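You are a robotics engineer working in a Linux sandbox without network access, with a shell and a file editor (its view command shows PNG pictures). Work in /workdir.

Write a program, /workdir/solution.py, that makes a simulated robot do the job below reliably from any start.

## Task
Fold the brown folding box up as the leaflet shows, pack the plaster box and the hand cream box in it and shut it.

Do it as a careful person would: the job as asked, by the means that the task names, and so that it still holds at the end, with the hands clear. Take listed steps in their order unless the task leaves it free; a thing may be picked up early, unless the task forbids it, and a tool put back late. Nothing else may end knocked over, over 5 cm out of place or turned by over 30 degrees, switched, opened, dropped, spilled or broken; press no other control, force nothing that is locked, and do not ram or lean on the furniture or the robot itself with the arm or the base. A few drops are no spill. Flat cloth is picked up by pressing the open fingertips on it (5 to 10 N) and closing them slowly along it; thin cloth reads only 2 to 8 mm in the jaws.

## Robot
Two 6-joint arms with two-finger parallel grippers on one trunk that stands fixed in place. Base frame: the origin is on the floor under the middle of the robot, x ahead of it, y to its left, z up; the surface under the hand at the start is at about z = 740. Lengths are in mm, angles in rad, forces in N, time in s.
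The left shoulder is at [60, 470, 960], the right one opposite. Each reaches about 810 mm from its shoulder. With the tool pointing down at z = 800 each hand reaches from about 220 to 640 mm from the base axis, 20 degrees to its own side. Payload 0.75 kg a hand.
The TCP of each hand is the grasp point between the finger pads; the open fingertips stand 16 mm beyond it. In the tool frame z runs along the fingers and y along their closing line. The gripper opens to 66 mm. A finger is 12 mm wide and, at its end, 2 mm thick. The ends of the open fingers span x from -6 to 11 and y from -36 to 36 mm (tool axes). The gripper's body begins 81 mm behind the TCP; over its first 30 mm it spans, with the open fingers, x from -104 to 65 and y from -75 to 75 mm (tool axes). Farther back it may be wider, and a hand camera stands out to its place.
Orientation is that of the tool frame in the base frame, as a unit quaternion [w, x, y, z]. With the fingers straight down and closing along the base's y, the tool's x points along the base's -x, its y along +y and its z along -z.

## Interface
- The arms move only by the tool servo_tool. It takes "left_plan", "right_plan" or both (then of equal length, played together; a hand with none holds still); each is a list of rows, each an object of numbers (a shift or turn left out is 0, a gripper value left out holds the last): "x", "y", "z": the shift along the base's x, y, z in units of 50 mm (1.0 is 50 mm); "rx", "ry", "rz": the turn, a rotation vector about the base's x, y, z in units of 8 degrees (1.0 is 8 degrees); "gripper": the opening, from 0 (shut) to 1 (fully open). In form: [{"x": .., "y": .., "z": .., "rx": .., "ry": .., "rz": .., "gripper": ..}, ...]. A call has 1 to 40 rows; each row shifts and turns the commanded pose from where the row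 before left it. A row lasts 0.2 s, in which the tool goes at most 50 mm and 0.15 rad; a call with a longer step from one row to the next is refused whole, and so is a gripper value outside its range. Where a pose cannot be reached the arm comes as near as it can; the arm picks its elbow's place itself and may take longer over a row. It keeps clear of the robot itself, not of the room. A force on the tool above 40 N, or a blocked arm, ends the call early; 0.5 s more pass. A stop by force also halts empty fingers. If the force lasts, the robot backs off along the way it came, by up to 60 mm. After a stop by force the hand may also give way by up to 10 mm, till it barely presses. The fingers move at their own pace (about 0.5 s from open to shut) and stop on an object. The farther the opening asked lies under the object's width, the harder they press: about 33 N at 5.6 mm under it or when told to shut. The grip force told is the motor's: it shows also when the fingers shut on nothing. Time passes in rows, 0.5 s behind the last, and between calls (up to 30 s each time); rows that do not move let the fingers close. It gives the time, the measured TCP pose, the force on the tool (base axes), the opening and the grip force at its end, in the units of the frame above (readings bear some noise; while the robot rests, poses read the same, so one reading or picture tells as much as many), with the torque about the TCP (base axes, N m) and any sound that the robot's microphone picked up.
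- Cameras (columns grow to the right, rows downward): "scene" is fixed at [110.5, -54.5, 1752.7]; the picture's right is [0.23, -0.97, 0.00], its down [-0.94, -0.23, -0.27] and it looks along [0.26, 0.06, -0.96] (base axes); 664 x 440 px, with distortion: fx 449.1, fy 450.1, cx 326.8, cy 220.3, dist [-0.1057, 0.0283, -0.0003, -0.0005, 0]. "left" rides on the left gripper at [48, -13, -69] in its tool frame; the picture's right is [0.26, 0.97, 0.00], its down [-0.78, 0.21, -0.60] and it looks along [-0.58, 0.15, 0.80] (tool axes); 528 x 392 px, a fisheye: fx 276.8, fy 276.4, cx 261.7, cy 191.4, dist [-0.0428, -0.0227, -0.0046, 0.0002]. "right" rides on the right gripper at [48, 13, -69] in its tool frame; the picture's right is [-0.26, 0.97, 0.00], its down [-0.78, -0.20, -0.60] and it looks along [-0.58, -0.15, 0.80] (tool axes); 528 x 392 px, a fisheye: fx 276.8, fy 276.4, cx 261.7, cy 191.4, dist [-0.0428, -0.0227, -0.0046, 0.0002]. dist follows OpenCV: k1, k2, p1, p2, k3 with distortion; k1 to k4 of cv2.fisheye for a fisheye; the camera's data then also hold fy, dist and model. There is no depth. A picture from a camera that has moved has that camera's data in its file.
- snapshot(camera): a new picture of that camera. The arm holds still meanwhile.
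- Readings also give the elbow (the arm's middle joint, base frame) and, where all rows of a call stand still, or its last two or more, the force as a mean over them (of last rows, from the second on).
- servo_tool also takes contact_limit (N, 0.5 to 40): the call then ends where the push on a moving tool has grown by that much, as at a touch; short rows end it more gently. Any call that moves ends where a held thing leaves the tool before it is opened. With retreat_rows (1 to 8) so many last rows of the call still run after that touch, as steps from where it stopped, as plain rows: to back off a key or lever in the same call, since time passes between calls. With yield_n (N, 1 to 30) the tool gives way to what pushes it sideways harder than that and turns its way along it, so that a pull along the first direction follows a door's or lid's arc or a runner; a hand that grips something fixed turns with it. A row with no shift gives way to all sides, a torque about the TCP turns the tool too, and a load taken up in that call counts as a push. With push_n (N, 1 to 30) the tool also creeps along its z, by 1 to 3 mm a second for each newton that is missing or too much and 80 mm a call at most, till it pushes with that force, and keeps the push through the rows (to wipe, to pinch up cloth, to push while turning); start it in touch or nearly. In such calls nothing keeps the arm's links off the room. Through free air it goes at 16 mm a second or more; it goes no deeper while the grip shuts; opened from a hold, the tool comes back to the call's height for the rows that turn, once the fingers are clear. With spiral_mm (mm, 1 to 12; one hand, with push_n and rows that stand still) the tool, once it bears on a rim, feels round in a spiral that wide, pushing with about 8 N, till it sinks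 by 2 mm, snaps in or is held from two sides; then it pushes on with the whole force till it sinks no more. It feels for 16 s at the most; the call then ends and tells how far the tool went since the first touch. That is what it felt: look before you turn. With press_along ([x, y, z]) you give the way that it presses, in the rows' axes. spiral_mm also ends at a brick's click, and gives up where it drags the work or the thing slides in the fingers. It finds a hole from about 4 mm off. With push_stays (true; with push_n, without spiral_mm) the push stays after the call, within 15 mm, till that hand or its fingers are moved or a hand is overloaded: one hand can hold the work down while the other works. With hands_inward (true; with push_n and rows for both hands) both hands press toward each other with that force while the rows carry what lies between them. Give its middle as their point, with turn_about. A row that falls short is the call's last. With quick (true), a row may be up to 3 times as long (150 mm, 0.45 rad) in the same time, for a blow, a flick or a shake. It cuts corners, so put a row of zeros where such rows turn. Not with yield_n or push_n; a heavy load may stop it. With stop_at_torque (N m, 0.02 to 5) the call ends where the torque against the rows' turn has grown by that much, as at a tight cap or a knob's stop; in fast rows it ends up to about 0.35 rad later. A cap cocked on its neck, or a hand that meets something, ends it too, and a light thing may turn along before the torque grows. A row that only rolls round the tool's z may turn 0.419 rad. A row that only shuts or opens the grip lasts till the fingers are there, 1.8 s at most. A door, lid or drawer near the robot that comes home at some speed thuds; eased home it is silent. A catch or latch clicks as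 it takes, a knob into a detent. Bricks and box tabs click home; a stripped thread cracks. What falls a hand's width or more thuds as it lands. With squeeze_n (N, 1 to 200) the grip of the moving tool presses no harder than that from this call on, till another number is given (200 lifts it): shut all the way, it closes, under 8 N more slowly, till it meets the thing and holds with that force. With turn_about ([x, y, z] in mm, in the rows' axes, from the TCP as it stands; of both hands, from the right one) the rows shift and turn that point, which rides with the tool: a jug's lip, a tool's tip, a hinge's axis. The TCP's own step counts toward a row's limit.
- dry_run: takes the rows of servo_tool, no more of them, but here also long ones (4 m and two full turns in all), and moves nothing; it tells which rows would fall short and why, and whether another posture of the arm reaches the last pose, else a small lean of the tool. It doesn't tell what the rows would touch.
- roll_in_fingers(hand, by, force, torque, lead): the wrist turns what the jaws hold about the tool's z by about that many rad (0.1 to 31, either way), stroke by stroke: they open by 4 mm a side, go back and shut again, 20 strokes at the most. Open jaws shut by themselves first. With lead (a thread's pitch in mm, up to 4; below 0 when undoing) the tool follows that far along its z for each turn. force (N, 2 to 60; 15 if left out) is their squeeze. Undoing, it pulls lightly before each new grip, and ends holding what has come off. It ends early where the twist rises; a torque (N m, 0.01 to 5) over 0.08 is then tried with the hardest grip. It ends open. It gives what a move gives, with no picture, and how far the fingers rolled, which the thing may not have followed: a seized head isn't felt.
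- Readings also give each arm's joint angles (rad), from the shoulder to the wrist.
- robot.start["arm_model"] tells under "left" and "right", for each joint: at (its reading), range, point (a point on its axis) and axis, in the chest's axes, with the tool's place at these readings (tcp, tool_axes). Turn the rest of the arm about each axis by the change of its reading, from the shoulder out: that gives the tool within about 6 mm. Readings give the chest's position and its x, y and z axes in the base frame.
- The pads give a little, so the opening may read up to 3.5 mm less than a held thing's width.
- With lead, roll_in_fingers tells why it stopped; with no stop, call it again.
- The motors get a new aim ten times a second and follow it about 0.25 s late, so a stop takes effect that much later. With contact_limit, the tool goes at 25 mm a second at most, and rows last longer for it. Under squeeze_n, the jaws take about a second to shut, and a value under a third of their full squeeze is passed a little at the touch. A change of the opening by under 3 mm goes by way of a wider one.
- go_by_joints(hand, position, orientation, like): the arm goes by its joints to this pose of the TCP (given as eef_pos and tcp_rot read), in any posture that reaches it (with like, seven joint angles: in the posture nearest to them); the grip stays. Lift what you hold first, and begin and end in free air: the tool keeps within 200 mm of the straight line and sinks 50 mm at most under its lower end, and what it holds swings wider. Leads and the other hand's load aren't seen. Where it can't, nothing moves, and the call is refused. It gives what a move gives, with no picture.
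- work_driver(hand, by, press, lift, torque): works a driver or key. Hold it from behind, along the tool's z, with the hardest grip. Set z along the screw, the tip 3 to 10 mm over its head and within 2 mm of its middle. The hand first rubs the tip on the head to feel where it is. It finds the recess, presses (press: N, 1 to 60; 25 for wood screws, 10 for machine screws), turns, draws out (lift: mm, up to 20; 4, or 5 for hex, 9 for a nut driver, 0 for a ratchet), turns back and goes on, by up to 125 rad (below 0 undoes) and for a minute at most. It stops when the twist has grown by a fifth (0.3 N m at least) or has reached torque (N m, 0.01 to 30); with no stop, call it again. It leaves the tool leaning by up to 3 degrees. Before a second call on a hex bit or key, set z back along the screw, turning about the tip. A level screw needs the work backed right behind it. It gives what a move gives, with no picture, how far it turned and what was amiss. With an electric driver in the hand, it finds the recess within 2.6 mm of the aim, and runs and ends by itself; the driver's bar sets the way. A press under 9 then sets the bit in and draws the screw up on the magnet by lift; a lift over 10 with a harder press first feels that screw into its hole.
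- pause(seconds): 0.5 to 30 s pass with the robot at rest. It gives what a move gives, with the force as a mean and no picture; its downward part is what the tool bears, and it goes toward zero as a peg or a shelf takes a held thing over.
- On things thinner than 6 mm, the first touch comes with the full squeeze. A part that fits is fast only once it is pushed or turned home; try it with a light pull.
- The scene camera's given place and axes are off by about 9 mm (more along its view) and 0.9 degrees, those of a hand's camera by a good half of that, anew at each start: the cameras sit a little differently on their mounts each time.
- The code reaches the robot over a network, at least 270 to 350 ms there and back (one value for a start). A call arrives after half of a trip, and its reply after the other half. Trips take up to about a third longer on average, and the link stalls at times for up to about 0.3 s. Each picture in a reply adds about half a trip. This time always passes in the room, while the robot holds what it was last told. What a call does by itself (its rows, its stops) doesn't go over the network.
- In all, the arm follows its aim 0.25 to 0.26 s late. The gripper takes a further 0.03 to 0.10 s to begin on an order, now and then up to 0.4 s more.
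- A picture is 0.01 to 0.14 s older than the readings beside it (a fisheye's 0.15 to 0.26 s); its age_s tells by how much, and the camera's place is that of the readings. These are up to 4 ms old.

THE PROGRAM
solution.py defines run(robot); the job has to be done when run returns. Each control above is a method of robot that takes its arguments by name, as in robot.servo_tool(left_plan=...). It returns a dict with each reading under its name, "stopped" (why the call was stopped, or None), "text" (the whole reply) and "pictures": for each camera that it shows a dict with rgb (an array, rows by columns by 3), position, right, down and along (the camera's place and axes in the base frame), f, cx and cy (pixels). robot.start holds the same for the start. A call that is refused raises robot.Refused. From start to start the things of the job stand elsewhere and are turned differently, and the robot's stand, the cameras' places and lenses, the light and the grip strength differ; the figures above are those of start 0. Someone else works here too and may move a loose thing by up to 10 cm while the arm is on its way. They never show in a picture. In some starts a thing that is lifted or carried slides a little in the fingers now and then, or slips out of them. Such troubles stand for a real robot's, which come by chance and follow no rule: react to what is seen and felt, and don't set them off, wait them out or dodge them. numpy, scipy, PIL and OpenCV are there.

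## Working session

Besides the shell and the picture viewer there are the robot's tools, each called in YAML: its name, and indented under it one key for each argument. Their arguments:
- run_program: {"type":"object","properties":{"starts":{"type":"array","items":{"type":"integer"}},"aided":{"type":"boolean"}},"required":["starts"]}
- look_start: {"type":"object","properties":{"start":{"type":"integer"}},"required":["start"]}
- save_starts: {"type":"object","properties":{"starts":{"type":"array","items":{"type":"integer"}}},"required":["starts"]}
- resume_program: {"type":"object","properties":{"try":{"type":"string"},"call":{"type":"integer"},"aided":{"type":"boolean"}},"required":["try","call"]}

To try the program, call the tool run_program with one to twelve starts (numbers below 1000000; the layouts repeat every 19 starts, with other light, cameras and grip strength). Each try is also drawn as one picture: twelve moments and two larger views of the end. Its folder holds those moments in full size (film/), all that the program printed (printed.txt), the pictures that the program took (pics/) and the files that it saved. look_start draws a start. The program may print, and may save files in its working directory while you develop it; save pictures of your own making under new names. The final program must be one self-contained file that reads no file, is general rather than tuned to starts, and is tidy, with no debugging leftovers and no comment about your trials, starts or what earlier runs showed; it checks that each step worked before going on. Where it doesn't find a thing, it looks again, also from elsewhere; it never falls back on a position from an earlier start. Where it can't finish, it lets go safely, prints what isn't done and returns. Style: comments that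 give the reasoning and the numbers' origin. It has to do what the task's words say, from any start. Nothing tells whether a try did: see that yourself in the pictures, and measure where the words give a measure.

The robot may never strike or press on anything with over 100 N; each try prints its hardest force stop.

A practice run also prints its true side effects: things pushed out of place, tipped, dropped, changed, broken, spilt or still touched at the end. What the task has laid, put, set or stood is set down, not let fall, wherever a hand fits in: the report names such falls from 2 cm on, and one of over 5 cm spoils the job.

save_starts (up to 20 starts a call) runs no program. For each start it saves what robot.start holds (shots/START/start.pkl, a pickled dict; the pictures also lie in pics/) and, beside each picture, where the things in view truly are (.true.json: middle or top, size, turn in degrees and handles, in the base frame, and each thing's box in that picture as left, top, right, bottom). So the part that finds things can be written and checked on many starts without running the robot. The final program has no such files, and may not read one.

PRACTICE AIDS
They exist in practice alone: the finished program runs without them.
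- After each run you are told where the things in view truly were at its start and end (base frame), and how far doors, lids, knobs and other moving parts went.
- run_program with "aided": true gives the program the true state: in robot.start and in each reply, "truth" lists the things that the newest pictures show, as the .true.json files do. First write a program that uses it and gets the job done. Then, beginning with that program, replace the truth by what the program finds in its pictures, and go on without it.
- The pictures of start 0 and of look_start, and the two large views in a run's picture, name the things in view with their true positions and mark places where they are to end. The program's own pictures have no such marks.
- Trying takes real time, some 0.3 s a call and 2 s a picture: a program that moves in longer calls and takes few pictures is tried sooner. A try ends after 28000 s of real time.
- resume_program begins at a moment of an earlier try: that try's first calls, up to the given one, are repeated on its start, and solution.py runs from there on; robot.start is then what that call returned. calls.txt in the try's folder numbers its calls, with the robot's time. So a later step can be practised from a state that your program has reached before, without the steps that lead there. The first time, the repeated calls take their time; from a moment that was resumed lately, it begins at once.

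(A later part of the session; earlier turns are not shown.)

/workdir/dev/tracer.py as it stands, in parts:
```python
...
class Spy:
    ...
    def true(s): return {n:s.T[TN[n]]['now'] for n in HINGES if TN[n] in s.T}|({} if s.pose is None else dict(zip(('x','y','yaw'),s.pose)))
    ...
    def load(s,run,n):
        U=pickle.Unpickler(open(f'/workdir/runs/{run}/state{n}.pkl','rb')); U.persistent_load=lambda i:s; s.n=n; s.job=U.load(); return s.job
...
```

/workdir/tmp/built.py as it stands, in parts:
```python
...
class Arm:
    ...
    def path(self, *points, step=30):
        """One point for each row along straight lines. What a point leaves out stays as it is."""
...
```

run_program:
  starts: [39,40,44,45,48,51,37,50,65]
  aided: true

```text
start 39: the program ran to its end; ended at 992 s after 399 calls; force stops 0; side effects: none; picture: runs/084_start39/film.png
truly, at the start (base frame, mm): brown folding box middle [395.0, 141.0, 741.0], turned -1.0 degrees; plaster box middle [509.0, -233.0, 751.0], turned -142.0 degrees; brown folding box inside top [395.0, 143.0, 743.0], turned -1.0 degrees; hand cream box middle [315.0, -154.0, 753.0], turned -117.0 degrees; brown folding box back wall middle [397.0, 245.0, 741.0], turned to -0.0 degrees (shut 90.0, open 0.0); brown folding box left side middle [282.0, 143.0, 741.0], turned to -0.0 degrees (shut 90.0, open 0.0); brown folding box left back ear middle [284.0, 246.0, 741.0], turned to 0.0 degrees (shut 90.0, open 0.0); brown folding box right side middle [508.0, 140.0, 741.0], turned to -0.0 degrees (shut 90.0, open 0.0); brown folding box front wall middle [393.0, 38.0, 741.0], turned to -0.0 degrees (shut 90.0, open 0.0); brown folding box right back ear middle [510.0, 242.0, 741.0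], turned to 0.0 degrees (shut 90.0, open 0.0); brown folding box inner wall middle [392.0, -21.0, 741.0], turned to -0.0 degrees (shut 90.0, open 0.0); brown folding box wall top middle [393.0, 8.0, 741.0], turned to -0.0 degrees (shut 90.0, open 0.0); brown folding box left front ear middle [280.0, 41.0, 741.0], turned to -0.0 degrees (shut 90.0, open 0.0); brown folding box lid middle [399.0, 343.0, 741.0], turned to 0.0 degrees (shut 90.0, open 0.0); brown folding box right front ear middle [506.0, 37.0, 741.0], turned to -0.0 degrees (shut 90.0, open 0.0); brown folding box left lid wing middle [297.0, 348.0, 741.0], turned to 0.0 degrees (shut 90.0, open 0.0)
truly, at the end (base frame, mm): brown folding box wall top middle [386.0, 7.0, 795.0], turned to 85.1 degrees (shut 90.0, open 0.0); brown folding box back wall middle [382.0, 158.0, 768.0], turned to 87.7 degrees (shut 90.0, open 0.0); brown folding box front wall middle [386.0, 4.0, 768.0], turned to 89.5 degrees (shut 90.0, open 0.0); brown folding box inner wall middle [386.0, 11.0, 769.0], turned to 94.1 degrees (shut 90.0, open 0.0); brown folding box lid flap middle [386.0, 15.0, 768.0], turned to 85.9 degrees (shut 90.0, open 0.0); brown folding box lid middle [384.0, 88.0, 792.0], turned to 93.9 degrees (shut 90.0, open 0.0); brown folding box left lid wing middle [303.0, 83.0, 772.0], turned to 93.2 degrees (shut 90.0, open 0.0); brown folding box right lid wing middle [465.0, 87.0, 772.0], turned to 92.6 degrees (shut 90.0, open 0.0); brown folding box left side middle [297.0, 78.0, 768.0], turned to 90.1 degrees (shut 90.0, open 0.0); brown folding box right side middle [470.0, 83.0, 768.0], turned to 90.1 degrees (shut 90.0, open 0.0); yellow-taped parcel middle [338.0, -385.0, 761.0], turned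 -93.0 degrees; green face cloth middle [458.0, 583.0, 758.0], its own corners [[379.0, 585.0, 745.0], [461.0, 515.0, 743.0], [606.0, 630.0, 743.0], [356.0, 632.0, 743.0]], 39% lying open; leaflet middle [778.0, 74.0, 873.0], turned -83.0 degrees; orange-taped parcel middle [338.0, -478.0, 766.0], turned -87.0 degrees
truly, parts that move: brown folding box back wall turns from 90 (shut) to 0 (open) degrees: -0 at the start, -1.7 to 90.5 on the way, 87.7 at the end; brown folding box left side turns from 90 (shut) to 0 (open) degrees: -0 at the start, -0 to 160.2 on the way, 90.1 at the end; brown folding box left back ear turns from 90 (shut) to 0 (open) degrees: 0 at the start, -69.3 to 151.5 on the way, 89.5 at the end; brown folding box right side turns from 90 (shut) to 0 (open) degrees: -0 at the start, -0 to 160.6 on the way, 90.1 at the end; brown folding box front wall turns from 90 (shut) to 0 (open) degrees: -0 at the start, -0 to 90.5 on the way, 89.5 at the end; brown folding box right back ear turns from 90 (shut) to 0 (open) degrees: 0 at the start, -74.3 to 150.5 on the way, 89.5 at the end; brown folding box inner wall turns from 90 (shut) to 0 (open) degrees: -0 at the start, -2.4 to 108.7 on the way, 94.1 at the end; brown folding box wall top turns from 90 (shut) to 0 (open) degrees: -0 at the start, -0.1 to 97.4 on the way, 85.1 at the end

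start 40: the program ran to its end; ended at 1030 s after 431 calls; force stops 0; side effects: none; picture: runs/084_start40/film.png
truly, at the start (base frame, mm): brown folding box middle [440.0, -8.0, 741.0], turned 11.0 degrees; plaster box middle [527.0, -322.0, 751.0], turned 170.0 degrees; brown folding box inside top [440.0, -6.0, 743.0], turned 11.0 degrees; hand cream box middle [338.0, -326.0, 753.0], turned 142.0 degrees; brown folding box left front ear middle [350.0, -131.0, 741.0], turned to -0.0 degrees (shut 90.0, open 0.0); brown folding box inner wall middle [473.0, -167.0, 741.0], turned to -0.0 degrees (shut 90.0, open 0.0); yellow-taped parcel middle [338.0, -535.0, 761.0], turned -93.0 degrees; brown folding box left back ear middle [309.0, 70.0, 741.0], turned to 0.0 degrees (shut 90.0, open 0.0); brown folding box left side middle [329.0, -30.0, 741.0], turned to -0.0 degrees (shut 90.0, open 0.0); brown folding box wall top middle [467.0, -138.0, 741.0], turned to -0.0 degrees (shut 90.0, open 0.0); brown folding box front wall middle [461.0, -109.0, 741.0], turned to -0.0 degrees (shut 90.0, open 0.0); brown folding box left lid wing middle [299.0, 172.0, 741.0], turned to 0.0 degrees (shut 90.0, open 0.0); brown folding box back wall middle [420.0, 94.0, 741.0], turned to -0.0 degrees (shut 90.0, open 0.0); brown folding box lid middle [400.0, 190.0, 741.0], turned to 0.0 degrees (shut 90.0, open 0.0); orange-taped parcel middle [338.0, -628.0, 766.0], turned -87.0 degrees; brown folding box right front ear middle [571.0, -86.0, 741.0], turned to -0.0 degrees (shut 90.0, open 0.0)
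truly, at the end (base frame, mm): brown folding box wall top middle [398.0, -6.0, 794.0], turned to 94.8 degrees (shut 90.0, open 0.0); brown folding box front wall middle [398.0, -9.0, 768.0], turned to 89.5 degrees (shut 90.0, open 0.0); brown folding box back wall middle [391.0, 145.0, 768.0], turned to 87.8 degrees (shut 90.0, open 0.0); brown folding box inner wall middle [398.0, -2.0, 768.0], turned to 84.4 degrees (shut 90.0, open 0.0); brown folding box lid flap middle [398.0, 2.0, 766.0], turned to 84.9 degrees (shut 90.0, open 0.0); brown folding box lid middle [395.0, 74.0, 791.0], turned to 94.9 degrees (shut 90.0, open 0.0); brown folding box right lid wing middle [476.0, 76.0, 771.0], turned to 92.6 degrees (shut 90.0, open 0.0); brown folding box left lid wing middle [313.0, 69.0, 771.0], turned to 92.0 degrees (shut 90.0, open 0.0); brown folding box left side middle [309.0, 64.0, 768.0], turned to 90.1 degrees (shut 90.0, open 0.0); brown folding box right side middle [481.0, 71.0, 768.0], turned to 90.2 degrees (shut 90.0, open 0.0); green face cloth middle [458.0, 413.0, 755.0], its own corners [[383.0, 383.0, 745.0], [475.0, 310.0, 743.0], [600.0, 505.0, 743.0], [340.0, 466.0, 743.0]], 49% lying open; leaflet middle [759.0, -26.0, 873.0], turned -76.0 degrees
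truly, parts that move: brown folding box left front ear turns from 90 (shut) to 0 (open) degrees: -0 at the start, -76.3 to 150.2 on the way, 89.6 at the end; brown folding box inner wall turns from 90 (shut) to 0 (open) degrees: -0 at the start, -1.4 to 109.6 on the way, 84.4 at the end; brown folding box left back ear turns from 90 (shut) to 0 (open) degrees: 0 at the start, -70 to 149.2 on the way, 89.5 at the end; brown folding box left side turns from 90 (shut) to 0 (open) degrees: -0 at the start, -0 to 160.3 on the way, 90.1 at the end; brown folding box wall top turns from 90 (shut) to 0 (open) degrees: -0 at the start, -0.2 to 97.6 on the way, 94.8 at the end; brown folding box front wall turns from 90 (shut) to 0 (open) degrees: -0 at the start, -0.1 to 90.7 on the way, 89.5 at the end; brown folding box left lid wing turns from 90 (shut) to 0 (open) degrees: 0 at the start, -0.1 to 155 on the way, 92 at the end; brown folding box back wall turns from 90 (shut) to 0 (open) degrees: -0 at the start, -5 to 90.5 on the way, 87.8 at the end
Trying to fold the flap in: the flap is at 17 degrees.
Trying to pack the plaster box: stopped in row 11 (right hand): the held thing left the tool; the commanded pose is now the measured one.

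start 44: the program ran to its end; ended at 988 s after 380 calls; force stops 0; side effects: none; picture: runs/084_start44/film.png
truly, at the start (base frame, mm): brown folding box middle [412.0, 76.0, 741.0], turned 28.0 degrees; plaster box middle [567.0, -120.0, 751.0], turned -144.0 degrees; brown folding box inside top [412.0, 77.0, 743.0], turned 28.0 degrees; hand cream box middle [478.0, -262.0, 753.0], turned 107.0 degrees; brown folding box back wall middle [364.0, 167.0, 741.0], turned to -0.0 degrees (shut 90.0, open 0.0); brown folding box right back ear middle [465.0, 219.0, 741.0], turned to 0.0 degrees (shut 90.0, open 0.0); brown folding box lid middle [319.0, 254.0, 741.0], turned to -0.0 degrees (shut 90.0, open 0.0); brown folding box left front ear middle [360.0, -68.0, 741.0], turned to -0.0 degrees (shut 90.0, open 0.0); brown folding box right lid wing middle [407.0, 304.0, 741.0], turned to 0.0 degrees (shut 90.0, open 0.0); brown folding box left back ear middle [265.0, 114.0, 741.0], turned to 0.0 degrees (shut 90.0, open 0.0); yellow-taped parcel middle [338.0, -385.0, 761.0], turned -93.0 degrees; brown folding box right side middle [513.0, 128.0, 741.0], turned to -0.0 degrees (shut 90.0, open 0.0); brown folding box inner wall middle [488.0, -68.0, 741.0], turned to -0.0 degrees (shut 90.0, open 0.0); brown folding box left lid wing middle [227.0, 209.0, 741.0], turned to 0.0 degrees (shut 90.0, open 0.0); brown folding box wall top middle [475.0, -42.0, 741.0], turned to -0.0 degrees (shut 90.0, open 0.0); brown folding box left side middle [312.0, 23.0, 741.0], turned to -0.0 degrees (shut 90.0, open 0.0)
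truly, at the end (base frame, mm): brown folding box wall top middle [399.0, -1.0, 795.0], turned to 83.1 degrees (shut 90.0, open 0.0); brown folding box front wall middle [399.0, -5.0, 768.0], turned to 89.5 degrees (shut 90.0, open 0.0); brown folding box back wall middle [392.0, 150.0, 768.0], turned to 87.8 degrees (shut 90.0, open 0.0); brown folding box inner wall middle [399.0, 3.0, 769.0], turned to 96.1 degrees (shut 90.0, open 0.0); brown folding box lid flap middle [398.0, 7.0, 767.0], turned to 85.4 degrees (shut 90.0, open 0.0); brown folding box lid middle [395.0, 79.0, 792.0], turned to 94.4 degrees (shut 90.0, open 0.0); brown folding box left lid wing middle [314.0, 73.0, 771.0], turned to 92.5 degrees (shut 90.0, open 0.0); brown folding box right lid wing middle [476.0, 80.0, 771.0], turned to 92.9 degrees (shut 90.0, open 0.0); brown folding box right side middle [482.0, 76.0, 768.0], turned to 90.0 degrees (shut 90.0, open 0.0); brown folding box left side middle [309.0, 68.0, 768.0], turned to 89.9 degrees (shut 90.0, open 0.0); leaflet middle [731.0, 192.0, 873.0], turned -90.0 degrees; yellow-taped parcel middle [338.0, -385.0, 761.0], turned -93.0 degrees; green face cloth middle [458.0, 583.0, 758.0], its own corners [[379.0, 586.0, 745.0], [461.0, 515.0, 743.0], [606.0, 630.0, 743.0], [356.0, 632.0, 743.0]], 39% lying open; orange-taped parcel middle [338.0, -478.0, 766.0], turned -87.0 degrees
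truly, parts that move: brown folding box back wall turns from 90 (shut) to 0 (open) degrees: -0 at the start, -1.7 to 90.5 on the way, 87.8 at the end; brown folding box right back ear turns from 90 (shut) to 0 (open) degrees: 0 at the start, -73.5 to 151.5 on the way, 89.5 at the end; brown folding box lid turns from 90 (shut) to 0 (open) degrees: -0 at the start, -0.5 to 94.4 on the way, 94.4 at the end; brown folding box left front ear turns from 90 (shut) to 0 (open) degrees: -0 at the start, -76.4 to 150.2 on the way, 89.6 at the end; brown folding box right lid wing turns from 90 (shut) to 0 (open) degrees: 0 at the start, -0.2 to 156.5 on the way, 92.9 at the end; brown folding box left back ear turns from 90 (shut) to 0 (open) degrees: 0 at the start, -69.9 to 148.7 on the way, 89.5 at the end; brown folding box right side turns from 90 (shut) to 0 (open) degrees: -0 at the start, -0 to 160.6 on the way, 90 at the end; brown folding box inner wall turns from 90 (shut) to 0 (open) degrees: -0 at the start, -3.4 to 108.9 on the way, 96.1 at the end

start 45: the program ran to its end; ended at 952 s after 378 calls; force stops 0; side effects: none; picture: runs/084_start45/film.png
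truly, at the start (base frame, mm): brown folding box middle [423.0, -5.0, 741.0], turned -16.0 degrees; plaster box middle [566.0, -283.0, 751.0], turned -97.0 degrees; brown folding box inside top [424.0, -4.0, 743.0], turned -16.0 degrees; hand cream box middle [392.0, -302.0, 753.0], turned 133.0 degrees; yellow-taped parcel middle [338.0, -435.0, 761.0], turned -93.0 degrees; brown folding box left side middle [314.0, 26.0, 741.0], turned to -0.0 degrees (shut 90.0, open 0.0); brown folding box left back ear middle [343.0, 124.0, 741.0], turned to 0.0 degrees (shut 90.0, open 0.0); brown folding box back wall middle [452.0, 94.0, 741.0], turned to -0.0 degrees (shut 90.0, open 0.0); brown folding box inner wall middle [379.0, -162.0, 741.0], turned to -0.0 degrees (shut 90.0, open 0.0); brown folding box left front ear middle [286.0, -73.0, 741.0], turned to -0.0 degrees (shut 90.0, open 0.0); orange-taped parcel middle [338.0, -528.0, 766.0], turned -87.0 degrees; brown folding box front wall middle [395.0, -105.0, 741.0], turned to -0.0 degrees (shut 90.0, open 0.0); brown folding box wall top middle [387.0, -133.0, 741.0], turned to -0.0 degrees (shut 90.0, open 0.0); brown folding box left lid wing middle [381.0, 219.0, 741.0], turned to 0.0 degrees (shut 90.0, open 0.0); brown folding box lid middle [479.0, 188.0, 741.0], turned to 0.0 degrees (shut 90.0, open 0.0); brown folding box right front ear middle [504.0, -135.0, 741.0], turned to -0.0 degrees (shut 90.0, open 0.0)
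truly, at the end (base frame, mm): brown folding box wall top middle [402.0, -3.0, 795.0], turned to 86.2 degrees (shut 90.0, open 0.0); brown folding box front wall middle [402.0, -7.0, 768.0], turned to 89.5 degrees (shut 90.0, open 0.0); brown folding box back wall middle [397.0, 148.0, 768.0], turned to 87.7 degrees (shut 90.0, open 0.0); brown folding box inner wall middle [402.0, 0.0, 769.0], turned to 93.1 degrees (shut 90.0, open 0.0); brown folding box lid flap middle [401.0, 5.0, 768.0], turned to 85.8 degrees (shut 90.0, open 0.0); brown folding box lid middle [399.0, 77.0, 792.0], turned to 94.0 degrees (shut 90.0, open 0.0); brown folding box left lid wing middle [318.0, 72.0, 772.0], turned to 92.3 degrees (shut 90.0, open 0.0); brown folding box right lid wing middle [480.0, 77.0, 772.0], turned to 92.5 degrees (shut 90.0, open 0.0); brown folding box left side middle [313.0, 67.0, 768.0], turned to 90.0 degrees (shut 90.0, open 0.0); brown folding box right side middle [486.0, 73.0, 768.0], turned to 90.1 degrees (shut 90.0, open 0.0); green face cloth middle [458.0, 533.0, 758.0], its own corners [[379.0, 535.0, 745.0], [461.0, 465.0, 743.0], [606.0, 580.0, 743.0], [356.0, 582.0, 743.0]], 39% lying open; leaflet middle [763.0, 76.0, 873.0], turned -101.0 degrees; yellow-taped parcel middle [338.0, -435.0, 761.0], turned -93.0 degrees
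truly, parts that move: brown folding box left side turns from 90 (shut) to 0 (open) degrees: -0 at the start, -0 to 160.6 on the way, 90 at the end; brown folding box left back ear turns from 90 (shut) to 0 (open) degrees: 0 at the start, -73 to 150.1 on the way, 89.5 at the end; brown folding box back wall turns from 90 (shut) to 0 (open) degrees: -0 at the start, -1.7 to 90.5 on the way, 87.7 at the end; brown folding box inner wall turns from 90 (shut) to 0 (open) degrees: -0 at the start, -2.9 to 109.1 on the way, 93.1 at the end; brown folding box left front ear turns from 90 (shut) to 0 (open) degrees: -0 at the start, -77.5 to 149.9 on the way, 89.6 at the end; brown folding box front wall turns from 90 (shut) to 0 (open) degrees: -0 at the start, -0 to 90.5 on the way, 89.5 at the end; brown folding box wall top turns from 90 (shut) to 0 (open) degrees: -0 at the start, -0.3 to 97.5 on the way, 86.2 at the end; brown folding box left lid wing turns from 90 (shut) to 0 (open) degrees: 0 at the start, 0 to 155.5 on the way, 92.3 at the end

start 48: the program ran to its end; ended at 1015 s after 415 calls; force stops 0; side effects: none; picture: runs/084_start48/film.png
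truly, at the start (base frame, mm): brown folding box middle [427.0, 254.0, 741.0], turned -21.0 degrees; plaster box middle [455.0, -29.0, 751.0], turned 104.0 degrees; brown folding box inside top [427.0, 255.0, 743.0], turned -21.0 degrees; hand cream box middle [352.0, -82.0, 753.0], turned 105.0 degrees; brown folding box left side middle [321.0, 294.0, 741.0], turned to -0.0 degrees (shut 90.0, open 0.0); brown folding box left back ear middle [357.0, 390.0, 741.0], turned to 0.0 degrees (shut 90.0, open 0.0); brown folding box back wall middle [463.0, 350.0, 741.0], turned to -0.0 degrees (shut 90.0, open 0.0); yellow-taped parcel middle [338.0, -235.0, 761.0], turned -93.0 degrees; brown folding box left front ear middle [284.0, 198.0, 741.0], turned to -0.0 degrees (shut 90.0, open 0.0); brown folding box left lid wing middle [404.0, 481.0, 741.0], turned to 0.0 degrees (shut 90.0, open 0.0); brown folding box front wall middle [390.0, 157.0, 741.0], turned to -0.0 degrees (shut 90.0, open 0.0); brown folding box lid middle [498.0, 442.0, 741.0], turned to 0.0 degrees (shut 90.0, open 0.0); brown folding box inner wall middle [369.0, 102.0, 741.0], turned to -0.0 degrees (shut 90.0, open 0.0); brown folding box right side middle [532.0, 213.0, 741.0], turned to -0.0 degrees (shut 90.0, open 0.0); brown folding box wall top middle [379.0, 129.0, 741.0], turned to -0.0 degrees (shut 90.0, open 0.0); brown folding box right back ear middle [569.0, 309.0, 741.0], turned to 0.0 degrees (shut 90.0, open 0.0)
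truly, at the end (base frame, mm): brown folding box wall top middle [401.0, -2.0, 794.0], turned to 94.8 degrees (shut 90.0, open 0.0); brown folding box front wall middle [401.0, -5.0, 768.0], turned to 89.5 degrees (shut 90.0, open 0.0); brown folding box back wall middle [388.0, 149.0, 768.0], turned to 87.7 degrees (shut 90.0, open 0.0); brown folding box inner wall middle [400.0, 2.0, 768.0], turned to 84.4 degrees (shut 90.0, open 0.0); brown folding box lid flap middle [400.0, 7.0, 767.0], turned to 85.5 degrees (shut 90.0, open 0.0); brown folding box lid middle [394.0, 79.0, 792.0], turned to 94.3 degrees (shut 90.0, open 0.0); brown folding box left lid wing middle [313.0, 69.0, 772.0], turned to 92.8 degrees (shut 90.0, open 0.0); brown folding box right lid wing middle [475.0, 83.0, 772.0], turned to 92.8 degrees (shut 90.0, open 0.0); brown folding box right side middle [480.0, 79.0, 768.0], turned to 90.1 degrees (shut 90.0, open 0.0); brown folding box left side middle [308.0, 64.0, 768.0], turned to 90.1 degrees (shut 90.0, open 0.0); yellow-taped parcel middle [338.0, -235.0, 761.0], turned -93.0 degrees; orange-taped parcel middle [338.0, -328.0, 766.0], turned -87.0 degrees; purple-taped parcel middle [338.0, -421.0, 763.0], turned -91.0 degrees; leaflet middle [751.0, 366.0, 873.0], turned -101.0 degrees; route basket middle [519.0, -429.0, 787.0], turned -90.0 degrees
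truly, parts that move: brown folding box left side turns from 90 (shut) to 0 (open) degrees: -0 at the start, -0 to 160.5 on the way, 90.1 at the end; brown folding box left back ear turns from 90 (shut) to 0 (open) degrees: 0 at the start, -71.2 to 149.7 on the way, 89.5 at the end; brown folding box back wall turns from 90 (shut) to 0 (open) degrees: -0 at the start, -1.7 to 90.5 on the way, 87.7 at the end; brown folding box left front ear turns from 90 (shut) to 0 (open) degrees: -0 at the start, -77.1 to 150.4 on the way, 89.6 at the end; brown folding box left lid wing turns from 90 (shut) to 0 (open) degrees: 0 at the start, 0 to 156.1 on the way, 92.8 at the end; brown folding box front wall turns from 90 (shut) to 0 (open) degrees: -0 at the start, -0 to 90.5 on the way, 89.5 at the end; brown folding box lid turns from 90 (shut) to 0 (open) degrees: 0 at the start, -0.5 to 94.3 on the way, 94.3 at the end; brown folding box inner wall turns from 90 (shut) to 0 (open) degrees: -0 at the start, -0.8 to 108.8 on the way, 84.4 at the end

start 51: the program ran to its end; ended at 1036 s after 412 calls; force stops 0; side effects: none; picture: runs/084_start51/film.png
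truly, at the start (base frame, mm): brown folding box middle [463.0, 143.0, 741.0], turned 22.0 degrees; plaster box middle [507.0, -172.0, 751.0], turned -128.0 degrees; brown folding box inside top [462.0, 144.0, 743.0], turned 22.0 degrees; hand cream box middle [383.0, -90.0, 753.0], turned 152.0 degrees; brown folding box left back ear middle [320.0, 196.0, 741.0], turned to 0.0 degrees (shut 90.0, open 0.0); brown folding box back wall middle [425.0, 239.0, 741.0], turned to -0.0 degrees (shut 90.0, open 0.0); brown folding box left lid wing middle [292.0, 295.0, 741.0], turned to 0.0 degrees (shut 90.0, open 0.0); brown folding box lid middle [388.0, 330.0, 741.0], turned to 0.0 degrees (shut 90.0, open 0.0); brown folding box left side middle [358.0, 101.0, 741.0], turned to -0.0 degrees (shut 90.0, open 0.0); brown folding box left front ear middle [396.0, 6.0, 741.0], turned to -0.0 degrees (shut 90.0, open 0.0); brown folding box right back ear middle [530.0, 280.0, 741.0], turned to 0.0 degrees (shut 90.0, open 0.0); brown folding box lid flap middle [353.0, 416.0, 741.0], turned to 0.0 degrees (shut 90.0, open 0.0); brown folding box right lid wing middle [482.0, 371.0, 741.0], turned to 0.0 degrees (shut 90.0, open 0.0); brown folding box right side middle [568.0, 185.0, 741.0], turned to -0.0 degrees (shut 90.0, open 0.0); brown folding box front wall middle [502.0, 47.0, 741.0], turned to -0.0 degrees (shut 90.0, open 0.0); yellow-taped parcel middle [338.0, -335.0, 761.0], turned -93.0 degrees
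truly, at the end (base frame, mm): brown folding box middle [396.0, 68.0, 741.0], turned 1.0 degrees; brown folding box wall top middle [398.0, -6.0, 794.0], turned to 94.8 degrees (shut 90.0, open 0.0); brown folding box front wall middle [398.0, -9.0, 768.0], turned to 89.5 degrees (shut 90.0, open 0.0); brown folding box back wall middle [395.0, 145.0, 768.0], turned to 87.8 degrees (shut 90.0, open 0.0); brown folding box inner wall middle [398.0, -2.0, 768.0], turned to 84.4 degrees (shut 90.0, open 0.0); brown folding box lid flap middle [398.0, 2.0, 766.0], turned to 85.0 degrees (shut 90.0, open 0.0); brown folding box lid middle [396.0, 75.0, 791.0], turned to 94.7 degrees (shut 90.0, open 0.0); brown folding box right lid wing middle [477.0, 74.0, 771.0], turned to 92.7 degrees (shut 90.0, open 0.0); brown folding box left side middle [310.0, 66.0, 768.0], turned to 90.7 degrees (shut 90.0, open 0.0); brown folding box right side middle [483.0, 69.0, 768.0], turned to 89.8 degrees (shut 90.0, open 0.0); yellow-taped parcel middle [338.0, -335.0, 761.0], turned -93.0 degrees; leaflet middle [740.0, 139.0, 873.0], turned -74.0 degrees; orange-taped parcel middle [338.0, -428.0, 766.0], turned -87.0 degrees
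truly, parts that move: brown folding box left back ear turns from 90 (shut) to 0 (open) degrees: 0 at the start, -71.1 to 149 on the way, 89.5 at the end; brown folding box back wall turns from 90 (shut) to 0 (open) degrees: -0 at the start, -1.8 to 90.5 on the way, 87.8 at the end; brown folding box left lid wing turns from 90 (shut) to 0 (open) degrees: 0 at the start, -0.2 to 155.6 on the way, 92.3 at the end; brown folding box lid turns from 90 (shut) to 0 (open) degrees: 0 at the start, -0.6 to 94.7 on the way, 94.7 at the end; brown folding box left side turns from 90 (shut) to 0 (open) degrees: -0 at the start, -0 to 160.7 on the way, 90.7 at the end; brown folding box left front ear turns from 90 (shut) to 0 (open) degrees: -0 at the start, -77.5 to 150.7 on the way, 89.6 at the end; brown folding box right back ear turns from 90 (shut) to 0 (open) degrees: 0 at the start, -73.5 to 150.2 on the way, 89.5 at the end; brown folding box lid flap turns from 90 (shut) to 0 (open) degrees: 0 at the start, -63 to 115.3 on the way, 85 at the end

start 37: the program ran to its end; ended at 989 s after 405 calls; force stops 0; side effects: none; picture: runs/084_start37/film.png
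truly, at the start (base frame, mm): brown folding box middle [392.0, 78.0, 741.0], turned 32.0 degrees; plaster box middle [474.0, -170.0, 751.0], turned 173.0 degrees; brown folding box inside top [391.0, 80.0, 743.0], turned 32.0 degrees; hand cream box middle [366.0, -270.0, 753.0], turned 68.0 degrees; brown folding box back wall middle [338.0, 166.0, 741.0], turned to -0.0 degrees (shut 90.0, open 0.0); brown folding box left back ear middle [242.0, 106.0, 741.0], turned to 0.0 degrees (shut 90.0, open 0.0); brown folding box left side middle [296.0, 19.0, 741.0], turned to -0.0 degrees (shut 90.0, open 0.0); brown folding box lid middle [286.0, 249.0, 741.0], turned to -0.0 degrees (shut 90.0, open 0.0); brown folding box right back ear middle [434.0, 225.0, 741.0], turned to 0.0 degrees (shut 90.0, open 0.0); brown folding box right side middle [488.0, 138.0, 741.0], turned to -0.0 degrees (shut 90.0, open 0.0); brown folding box left lid wing middle [198.0, 199.0, 741.0], turned to 0.0 degrees (shut 90.0, open 0.0); brown folding box front wall middle [446.0, -10.0, 741.0], turned to -0.0 degrees (shut 90.0, open 0.0); brown folding box left front ear middle [350.0, -68.0, 741.0], turned to -0.0 degrees (shut 90.0, open 0.0); yellow-taped parcel middle [338.0, -435.0, 761.0], turned -93.0 degrees; brown folding box wall top middle [462.0, -35.0, 741.0], turned to -0.0 degrees (shut 90.0, open 0.0); brown folding box right lid wing middle [372.0, 306.0, 741.0], turned to 0.0 degrees (shut 90.0, open 0.0)
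truly, at the end (base frame, mm): brown folding box wall top middle [377.0, -10.0, 794.0], turned to 94.8 degrees (shut 90.0, open 0.0); brown folding box front wall middle [377.0, -13.0, 768.0], turned to 89.5 degrees (shut 90.0, open 0.0); brown folding box back wall middle [372.0, 141.0, 768.0], turned to 87.8 degrees (shut 90.0, open 0.0); brown folding box inner wall middle [377.0, -6.0, 768.0], turned to 84.4 degrees (shut 90.0, open 0.0); brown folding box lid flap middle [377.0, -2.0, 767.0], turned to 85.4 degrees (shut 90.0, open 0.0); brown folding box lid middle [374.0, 71.0, 792.0], turned to 94.4 degrees (shut 90.0, open 0.0); brown folding box right lid wing middle [455.0, 71.0, 771.0], turned to 92.7 degrees (shut 90.0, open 0.0); brown folding box left lid wing middle [293.0, 65.0, 771.0], turned to 92.3 degrees (shut 90.0, open 0.0); brown folding box left side middle [288.0, 61.0, 768.0], turned to 89.9 degrees (shut 90.0, open 0.0); brown folding box right side middle [461.0, 67.0, 768.0], turned to 90.3 degrees (shut 90.0, open 0.0); green face cloth middle [458.0, 533.0, 758.0], its own corners [[379.0, 535.0, 745.0], [461.0, 465.0, 743.0], [606.0, 580.0, 743.0], [356.0, 582.0, 743.0]], 39% lying open; leaflet middle [746.0, 55.0, 873.0], turned -75.0 degrees; yellow-taped parcel middle [338.0, -435.0, 761.0], turned -93.0 degrees
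truly, parts that move: brown folding box back wall turns from 90 (shut) to 0 (open) degrees: -0 at the start, -1.6 to 90.5 on the way, 87.8 at the end; brown folding box left back ear turns from 90 (shut) to 0 (open) degrees: 0 at the start, -69 to 147.2 on the way, 89.5 at the end; brown folding box left side turns from 90 (shut) to 0 (open) degrees: -0 at the start, -0 to 160.2 on the way, 89.9 at the end; brown folding box lid turns from 90 (shut) to 0 (open) degrees: -0 at the start, -0.5 to 94.4 on the way, 94.4 at the end; brown folding box right back ear turns from 90 (shut) to 0 (open) degrees: 0 at the start, -71.4 to 150.3 on the way, 89.5 at the end; brown folding box right side turns from 90 (shut) to 0 (open) degrees: -0 at the start, -0 to 160.1 on the way, 90.3 at the end; brown folding box left lid wing turns from 90 (shut) to 0 (open) degrees: 0 at the start, 0 to 156.1 on the way, 92.3 at the end; brown folding box front wall turns from 90 (shut) to 0 (open) degrees: -0 at the start, -0 to 90.5 on the way, 89.5 at the end

start 50: the program ran to its end; ended at 981 s after 394 calls; force stops 0; side effects: none; picture: runs/084_start50/film.png
truly, at the start (base frame, mm): brown folding box middle [425.0, 147.0, 741.0], turned 23.0 degrees; plaster box middle [501.0, -161.0, 751.0], turned 13.0 degrees; brown folding box inside top [424.0, 149.0, 743.0], turned 23.0 degrees; hand cream box middle [357.0, -140.0, 753.0], turned 13.0 degrees; brown folding box back wall middle [384.0, 242.0, 741.0], turned to -0.0 degrees (shut 90.0, open 0.0); brown folding box left side middle [321.0, 102.0, 741.0], turned to -0.0 degrees (shut 90.0, open 0.0); brown folding box left back ear middle [281.0, 196.0, 741.0], turned to 0.0 degrees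 (shut 90.0, open 0.0); brown folding box left front ear middle [362.0, 8.0, 741.0], turned to -0.0 degrees (shut 90.0, open 0.0); brown folding box front wall middle [466.0, 52.0, 741.0], turned to -0.0 degrees (shut 90.0, open 0.0); brown folding box right side middle [529.0, 192.0, 741.0], turned to -0.0 degrees (shut 90.0, open 0.0); brown folding box right back ear middle [488.0, 286.0, 741.0], turned to 0.0 degrees (shut 90.0, open 0.0); brown folding box lid middle [345.0, 332.0, 741.0], turned to 0.0 degrees (shut 90.0, open 0.0); brown folding box wall top middle [478.0, 25.0, 741.0], turned to -0.0 degrees (shut 90.0, open 0.0); brown folding box left lid wing middle [250.0, 294.0, 741.0], turned to 0.0 degrees (shut 90.0, open 0.0); brown folding box inner wall middle [489.0, -2.0, 741.0], turned to -0.0 degrees (shut 90.0, open 0.0); brown folding box right front ear middle [569.0, 97.0, 741.0], turned to -0.0 degrees (shut 90.0, open 0.0)
truly, at the end (base frame, mm): brown folding box wall top middle [401.0, -11.0, 794.0], turned to 94.8 degrees (shut 90.0, open 0.0); brown folding box back wall middle [389.0, 140.0, 768.0], turned to 87.8 degrees (shut 90.0, open 0.0); brown folding box front wall middle [401.0, -14.0, 768.0], turned to 89.5 degrees (shut 90.0, open 0.0); brown folding box inner wall middle [400.0, -7.0, 768.0], turned to 84.4 degrees (shut 90.0, open 0.0); brown folding box lid flap middle [400.0, -2.0, 767.0], turned to 85.5 degrees (shut 90.0, open 0.0); brown folding box lid middle [395.0, 70.0, 792.0], turned to 94.3 degrees (shut 90.0, open 0.0); brown folding box left lid wing middle [314.0, 61.0, 772.0], turned to 93.2 degrees (shut 90.0, open 0.0); brown folding box right lid wing middle [476.0, 73.0, 772.0], turned to 92.7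 degrees (shut 90.0, open 0.0); brown folding box left side middle [309.0, 56.0, 768.0], turned to 90.2 degrees (shut 90.0, open 0.0); brown folding box right side middle [481.0, 69.0, 768.0], turned to 90.1 degrees (shut 90.0, open 0.0); yellow-taped parcel middle [338.0, -335.0, 761.0], turned -93.0 degrees; leaflet middle [711.0, 94.0, 873.0], turned -95.0 degrees; orange-taped parcel middle [338.0, -428.0, 766.0], turned -87.0 degrees
truly, parts that move: brown folding box back wall turns from 90 (shut) to 0 (open) degrees: -0 at the start, -2.2 to 90.5 on the way, 87.8 at the end; brown folding box left side turns from 90 (shut) to 0 (open) degrees: -0 at the start, -0 to 160.8 on the way, 90.2 at the end; brown folding box left back ear turns from 90 (shut) to 0 (open) degrees: 0 at the start, -72.3 to 150.3 on the way, 89.5 at the end; brown folding box left front ear turns from 90 (shut) to 0 (open) degrees: -0 at the start, -77.9 to 150.6 on the way, 89.6 at the end; brown folding box front wall turns from 90 (shut) to 0 (open) degrees: -0 at the start, -0 to 90.5 on the way, 89.5 at the end; brown folding box right side turns from 90 (shut) to 0 (open) degrees: -0 at the start, -0 to 160.7 on the way, 90.1 at the end; brown folding box right back ear turns from 90 (shut) to 0 (open) degrees: 0 at the start, -73.2 to 152.4 on the way, 89.5 at the end; brown folding box lid turns from 90 (shut) to 0 (open) degrees: 0 at the start, -1 to 94.3 on the way, 94.3 at the end

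start 65: the program ran to its end; ended at 968 s after 404 calls; force stops 0; side effects: none; picture: runs/084_start65/film.png
truly, at the start (base frame, mm): brown folding box middle [420.0, 134.0, 741.0], turned -33.0 degrees; plaster box middle [509.0, -187.0, 751.0], turned -29.0 degrees; brown folding box inside top [421.0, 136.0, 743.0], turned -33.0 degrees; hand cream box middle [346.0, -103.0, 753.0], turned 2.0 degrees; brown folding box left side middle [325.0, 195.0, 741.0], turned to -0.0 degrees (shut 90.0, open 0.0); brown folding box left back ear middle [380.0, 281.0, 741.0], turned to 0.0 degrees (shut 90.0, open 0.0); brown folding box back wall middle [476.0, 221.0, 741.0], turned to -0.0 degrees (shut 90.0, open 0.0); yellow-taped parcel middle [338.0, -335.0, 761.0], turned -93.0 degrees; brown folding box left front ear middle [270.0, 109.0, 741.0], turned to -0.0 degrees (shut 90.0, open 0.0); brown folding box front wall middle [364.0, 47.0, 741.0], turned to -0.0 degrees (shut 90.0, open 0.0); brown folding box inner wall middle [333.0, -3.0, 741.0], turned to -0.0 degrees (shut 90.0, open 0.0); brown folding box wall top middle [348.0, 22.0, 741.0], turned to -0.0 degrees (shut 90.0, open 0.0); brown folding box right front ear middle [460.0, -13.0, 741.0], turned to -0.0 degrees (shut 90.0, open 0.0); brown folding box left lid wing middle [444.0, 362.0, 741.0], turned to 0.0 degrees (shut 90.0, open 0.0); brown folding box right side middle [515.0, 73.0, 741.0], turned to -0.0 degrees (shut 90.0, open 0.0); brown folding box lid middle [528.0, 304.0, 741.0], turned to 0.0 degrees (shut 90.0, open 0.0)
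truly, at the end (base frame, mm): brown folding box middle [391.0, 71.0, 741.0], turned -3.0 degrees; brown folding box wall top middle [387.0, -3.0, 794.0], turned to 93.4 degrees (shut 90.0, open 0.0); brown folding box back wall middle [394.0, 148.0, 768.0], turned to 87.7 degrees (shut 90.0, open 0.0); brown folding box front wall middle [387.0, -6.0, 768.0], turned to 89.5 degrees (shut 90.0, open 0.0); brown folding box inner wall middle [387.0, 1.0, 768.0], turned to 85.8 degrees (shut 90.0, open 0.0); brown folding box lid flap middle [387.0, 6.0, 768.0], turned to 85.6 degrees (shut 90.0, open 0.0); brown folding box lid middle [391.0, 78.0, 792.0], turned to 94.2 degrees (shut 90.0, open 0.0); brown folding box right lid wing middle [472.0, 71.0, 772.0], turned to 91.9 degrees (shut 90.0, open 0.0); brown folding box left side middle [304.0, 75.0, 768.0], turned to 90.2 degrees (shut 90.0, open 0.0); brown folding box right side middle [477.0, 67.0, 768.0], turned to 90.4 degrees (shut 90.0, open 0.0); yellow-taped parcel middle [338.0, -335.0, 761.0], turned -93.0 degrees; leaflet middle [772.0, 113.0, 873.0], turned -90.0 degrees; orange-taped parcel middle [338.0, -428.0, 766.0], turned -87.0 degrees
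truly, parts that move: brown folding box left side turns from 90 (shut) to 0 (open) degrees: -0 at the start, -0 to 160.8 on the way, 90.2 at the end; brown folding box left back ear turns from 90 (shut) to 0 (open) degrees: 0 at the start, -72.4 to 150.9 on the way, 89.5 at the end; brown folding box back wall turns from 90 (shut) to 0 (open) degrees: -0 at the start, -1.7 to 90.5 on the way, 87.7 at the end; brown folding box left front ear turns from 90 (shut) to 0 (open) degrees: -0 at the start, -78 to 148.7 on the way, 89.6 at the end; brown folding box front wall turns from 90 (shut) to 0 (open) degrees: -0 at the start, -0 to 90.6 on the way, 89.5 at the end; brown folding box inner wall turns from 90 (shut) to 0 (open) degrees: -0 at the start, -0 to 108.9 on the way, 85.8 at the end; brown folding box wall top turns from 90 (shut) to 0 (open) degrees: -0 at the start, -0.2 to 97.7 on the way, 93.4 at the end; brown folding box right front ear turns from 90 (shut) to 0 (open) degrees: -0 at the start, -75.8 to 149.1 on the way, 89.6 at the end
```

```bash
cd /workdir; E=1 dev/sm 084
```

```text
## 084_start37 405  14 shut the lid t=1038
405 END {front 90 top 95 inner 84 back 88 lid 94 flap 85 NS 90 NFE 90 NBE 90 NW 92 FS 90 FFE 90 FBE 90 FW 93 x 374 y 65 yaw 2}
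## 084_start39 399  14 shut the lid t=985
399 END {front 90 top 85 inner 94 back 88 lid 94 flap 86 NS 90 NFE 90 NBE 90 NW 93 FS 90 FFE 90 FBE 90 FW 93 x 384 y 82 yaw 2}
## 084_start40 431  14 shut the lid t=1113
318 Trouble('the flap is at 17 degrees') ['fold_flap:401', 'require:130']
379 Trouble('stopped in row 11 (right hand): the held thing left the tool; the commanded pose is now the measured one') ['pack:200', 'carry:156']
431 END {front 90 top 95 inner 84 back 88 lid 95 flap 85 NS 90 NFE 90 NBE 90 NW 92 FS 90 FFE 90 FBE 90 FW 93 x 395 y 69 yaw 3}
## 084_start44 380  14 shut the lid t=983
380 END {front 90 top 83 inner 96 back 88 lid 94 flap 85 NS 90 NFE 90 NBE 90 NW 92 FS 90 FFE 90 FBE 90 FW 93 x 395 y 74 yaw 3}
## 084_start45 378  14 shut the lid t=971
378 END {front 90 top 86 inner 93 back 88 lid 94 flap 86 NS 90 NFE 90 NBE 90 NW 92 FS 90 FFE 90 FBE 90 FW 92 x 399 y 71 yaw 2}
## 084_start48 415  14 shut the lid t=1035
415 END {front 90 top 95 inner 84 back 88 lid 94 flap 86 NS 90 NFE 90 NBE 90 NW 93 FS 90 FFE 90 FBE 90 FW 93 x 394 y 73 yaw 5}
## 084_start50 394  14 shut the lid t=969
394 END {front 90 top 95 inner 84 back 88 lid 94 flap 86 NS 90 NFE 90 NBE 90 NW 93 FS 90 FFE 90 FBE 90 FW 93 x 395 y 64 yaw 4}
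## 084_start51 412  14 shut the lid t=1065
412 END {front 90 top 95 inner 84 back 88 lid 95 flap 85 NS 91 NFE 90 NBE 90 NW 92 FS 90 FFE 90 FBE 90 FW 93 x 396 y 69 yaw 1}
## 084_start65 404  14 shut the lid t=991
404 END {front 90 top 93 inner 86 back 88 lid 94 flap 86 NS 90 NFE 90 NBE 90 NW 92 FS 90 FFE 90 FBE 90 FW 92 x 391 y 72 yaw -3}
```

View /workdir/runs/084_start40/film.png

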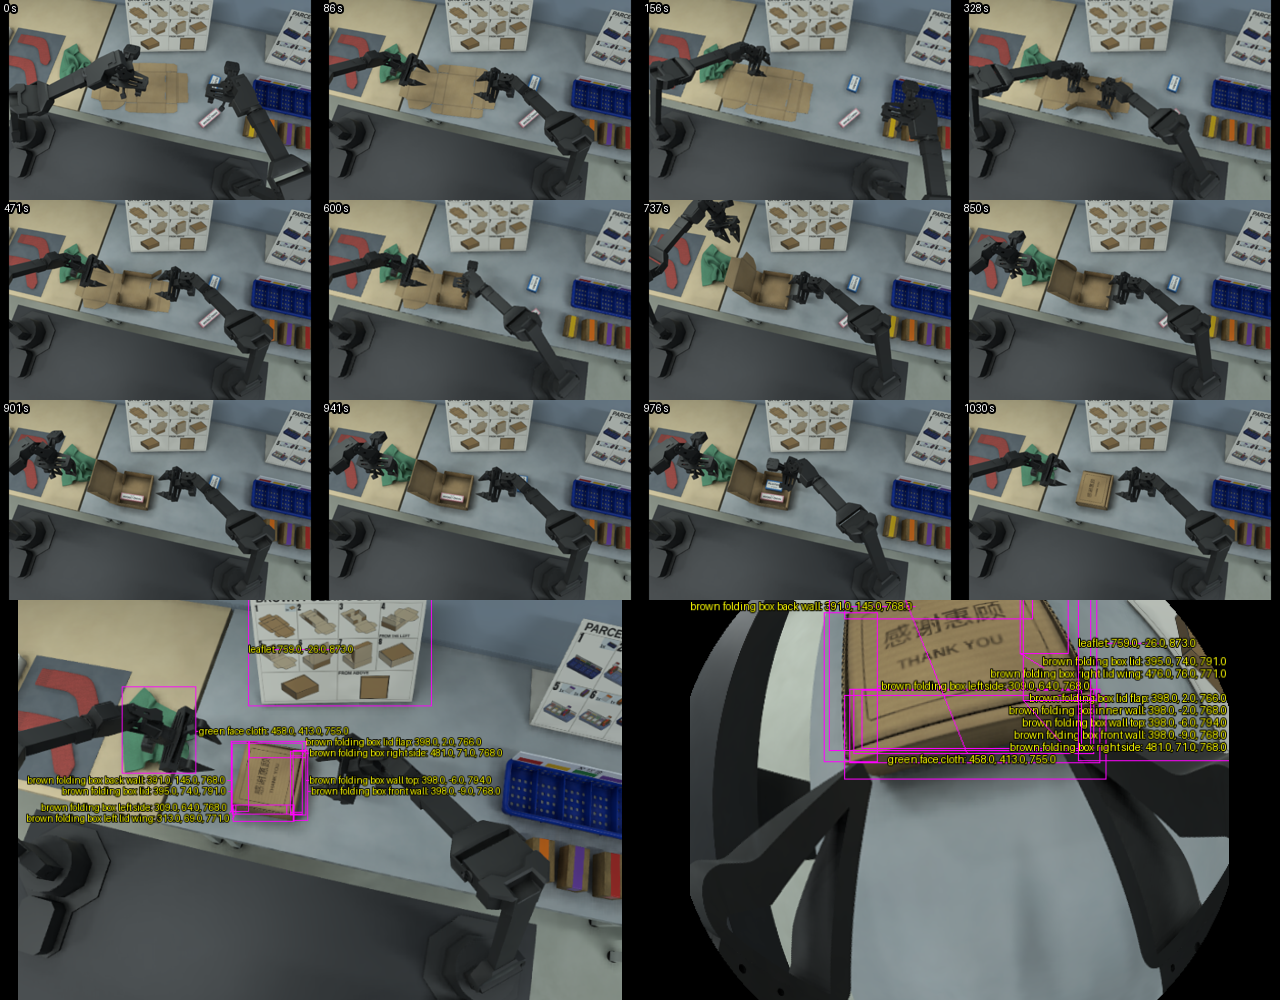

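```bash
cd /workdir; grep MARK runs/084_start40/log.txt | cut -d' ' -f1,4 | tr '\n' ';'; echo; A=$(grep "MARK 7" runs/084_start40/log.txt | cut -d' ' -f1); A=$A B=$((A+20)) W=170 dev/lf 084_start40 | head -22;  A=310 B=324 W=170 dev/lf 084_start40 | grep see; A=372 B=410 W=190 dev/lf 084_start40 | head -32; python3 - <<'E'
import json,glob,os
for d in sorted(glob.glob('/workdir/shots/*'),key=lambda d:int(os.path.basename(d))):
    n=int(os.path.basename(d))
    if n>18: continue
    T={}
    for f in glob.glob(d+'/**/*.true.json',recursive=True):
        j=json.load(open(f)); j=j if isinstance(j,list) else j.get('things',j)
        for t in j: T[t['name']]=t.get('centre') or t.get('top')
    print(n,[(k.split()[0][:6],[round(x) for x in v[:2]]) for k,v in T.items() if v and ('cloth' in k or 'yellow' in k or k=='brown folding box')])
E
```

```text
85 0;108 1;132 2;149 3;166 4;183 5;200 6;253 7;273 8;288 9;303 10;343 11;364 12;410 13;431 14;
253 lock_front:287  tab y7.7 z2.74
253    see err [-4.  -1.6  0.4] front 90/90~1 104/117 52/53 146/174
253 == MARK 7 fold and lock the front wall t=692
254 raise_back:324 R(2,-73,22) e(-1,0,0) F(0,1,2) w36 
255 raise_back:325 R(2,-74,21) e(-1,-1,-1) F(0,1,8) w8.6 g22 
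256 raise_back:326 R(2,-78,22) e(-1,-1,-3) F(5,5,-2) w8.6 g22 back=-5 lid=-3 box(396,72,4,11)
257 raise_back:327 L(3,306,14) e(3,5,2) F(1,6,6) w50 box(399,69,4,11)
258 raise_back:328 L(0,295,54) e(0,-3,-1) F(0,3,-2) w50 lid=3
259 raise_back:329 R(2,-75,21) e(-1,-2,-1) F(-3,-6,14) w8.6 g21 lid=11 flap=2 box(396,73,3,1)
260 raise_back:330 L(0,37,218) e(0,-3,-1) F(-3,3,-1) w50 back=90 lid=14
262 raise_back:332 L(-2,234,159) e(-2,-4,-2) F(0,0,2) w50 lid=3
263 raise_back:333 R(6,-71,25) e(3,2,3) F(3,5,-1) w36 inner=98
264 raise_back:334 R(3,-72,81) e(0,1,1) F(-1,-1,0) w36 
265 hold_front:309 R(0,-73,67) e(0,0,-1) F(4,3,-2) 
266 hold_front:310 R(-1,-72,59) e(-1,0,2) F(3,2,23) top=82
267 raise_back:337 L(0,-53,153) e(0,-2,-1) F(-2,4,1) w50 top=88 inner=91 lid=51 NBE=90
269 raise_back:340 L(0,227,260) e(0,-2,0) F(0,-1,-2) w50 back=47 lid=27 NBE=88
273    see err [-4.2 -2.3  0.3] back 49/47~1 lid 26/27~1 181/183 31/35 180/186
273 == MARK 8 raise the back wall t=751
Trying to fold the flap in: the flap is at 17 degrees.
Trying to pack the plaster box: stop
318    see err [-4.5 -1.4  0.3] back 40/38~2 lid 20/24~3 flap 17/56~4 212/249 32/35 175/195
372 carry:140 R(70,-386,109) e(-1,1,0) F(-3,0,1) 
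373    pin True [-2.8  1.   0.6] 66/68 [0.4 0.3 0.5]
374 carry:142 R(96,-390,50) e(-1,1,0) F(-3,-1,1) 
375    pin True [-2.9  1.5  0.7] 74/76 [0.2 0.2 0.3]
376 carry:147 R(115,-395,9) e(-1,-1,0) F(-3,-1,1) 
377 carry:150 R(117,-395,10) e(1,0,1) F(-1,-1,2) w49 g31 
378 carry:154 R(115,-394,79) e(0,1,0) F(0,0,-3) w49 g31 plaster(527,-320,82,171,0)
379 carry:156 R(87,-261,77) e(60,-265,-5) F(3,1,0) w15 plaster(511,-263,11,-174,0) ! stop
379 TROUBLE Trouble('stop
380 let_go:53 L(-58,235,273) e(0,0,0) F(-1,-1,0) 
381 let_go:55 L(-59,251,362) e(0,0,1) F(-2,-1,-2) 
382 let_go:53 R(87,-262,77) e(0,-1,0) F(0,0,0) w30 
383 let_go:55 R(53,-278,161) e(0,-3,3) F(3,2,-2) w30 
387    see err [-4.6 -0.8  0.4] 241/248 48/52 193/212
390    see err [-4.2 -0.5  0.3] 48/50 190/213
392 overlook:67 R(-135,-260,280) e(-1,0,0) F(2,2,1) 
394    seek plas [-3.  1.  2.]
394    plan plas 8 (25,0) (417,69,93)
395 carry:140 R(55,-339,108) e(-1,0,-1) F(-3,-1,0) 
396    pin True [-2.9  1.6  1. ] 56/59 [0.4 0.3 0.5]
397 carry:142 R(84,-335,50) e(0,1,0) F(-2,-1,1) 
398    pin True [-4.   1.5  1.6] 41/47 [0.6 0.2 0.4]
399 carry:147 R(101,-334,9) e(-1,0,0) F(-3,-1,1) 
400 carry:150 R(103,-334,9) e(1,0,0) F(-2,-1,0) w49 g32 
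401 carry:154 R(101,-332,79) e(-1,2,0) F(0,0,-2) w49 g32 plaster(510,-260,81,-174,0)
402 carry:156 R(26,4,82) e(-1,0,0) F(-4,-5,0) w49 g32 plaster(420,70,83,-88,0)
403 carry:158 R(26,2,17) e(-1,-2,-2) F(-2,-2,1) w49 g32 plaster(421,68,17,-88,1)
404 carry:160 R(28,14,13) e(1,2,3) F(-5,-5,2) w49 g32 plaster(421,80,14,-88,0)
405 carry:162 R(26,12,12) e(-1,1,1) F(5,5,-2) w61 
406 carry:163 R(28,12,59) e(1,1,2) F(-1,1,-2) w61 
407 carry:164 R(27,-35,113) e(0,0,1) F(4,3,-1) 
408    pin True [-4.9  0.2 -0.3] 53/60 [0.3 0.7 0.6]
0 [('brown', [420, 70]), ('yellow', [338, -435])]
1 [('brown', [395, 141])]
2 [('brown', [440, -8])]
3 [('brown', [420, 142]), ('yellow', [338, -385])]
4 [('brown', [434, 161]), ('yellow', [338, -335])]
5 [('brown', [391, 131]), ('yellow', [338, -335])]
6 [('brown', [412, 75]), ('yellow', [338, -385])]
7 [('brown', [423, -5]), ('yellow', [338, -435])]
8 [('brown', [420, 134])]
9 [('brown', [422, 66]), ('yellow', [388, -435])]
10 [('brown', [427, 254]), ('yellow', [338, -235])]
11 [('brown', [403, 169])]
12 [('brown', [425, 147]), ('yellow', [338, -335])]
13 [('brown', [463, 143]), ('yellow', [338, -335])]
14 [('brown', [420, 69]), ('yellow', [388, -335])]
15 [('brown', [434, 48]), ('yellow', [338, -435])]
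16 [('brown', [362, 34]), ('yellow', [338, -485])]
17 [('brown', [354, 75])]
18 [('brown', [392, 78])]
```

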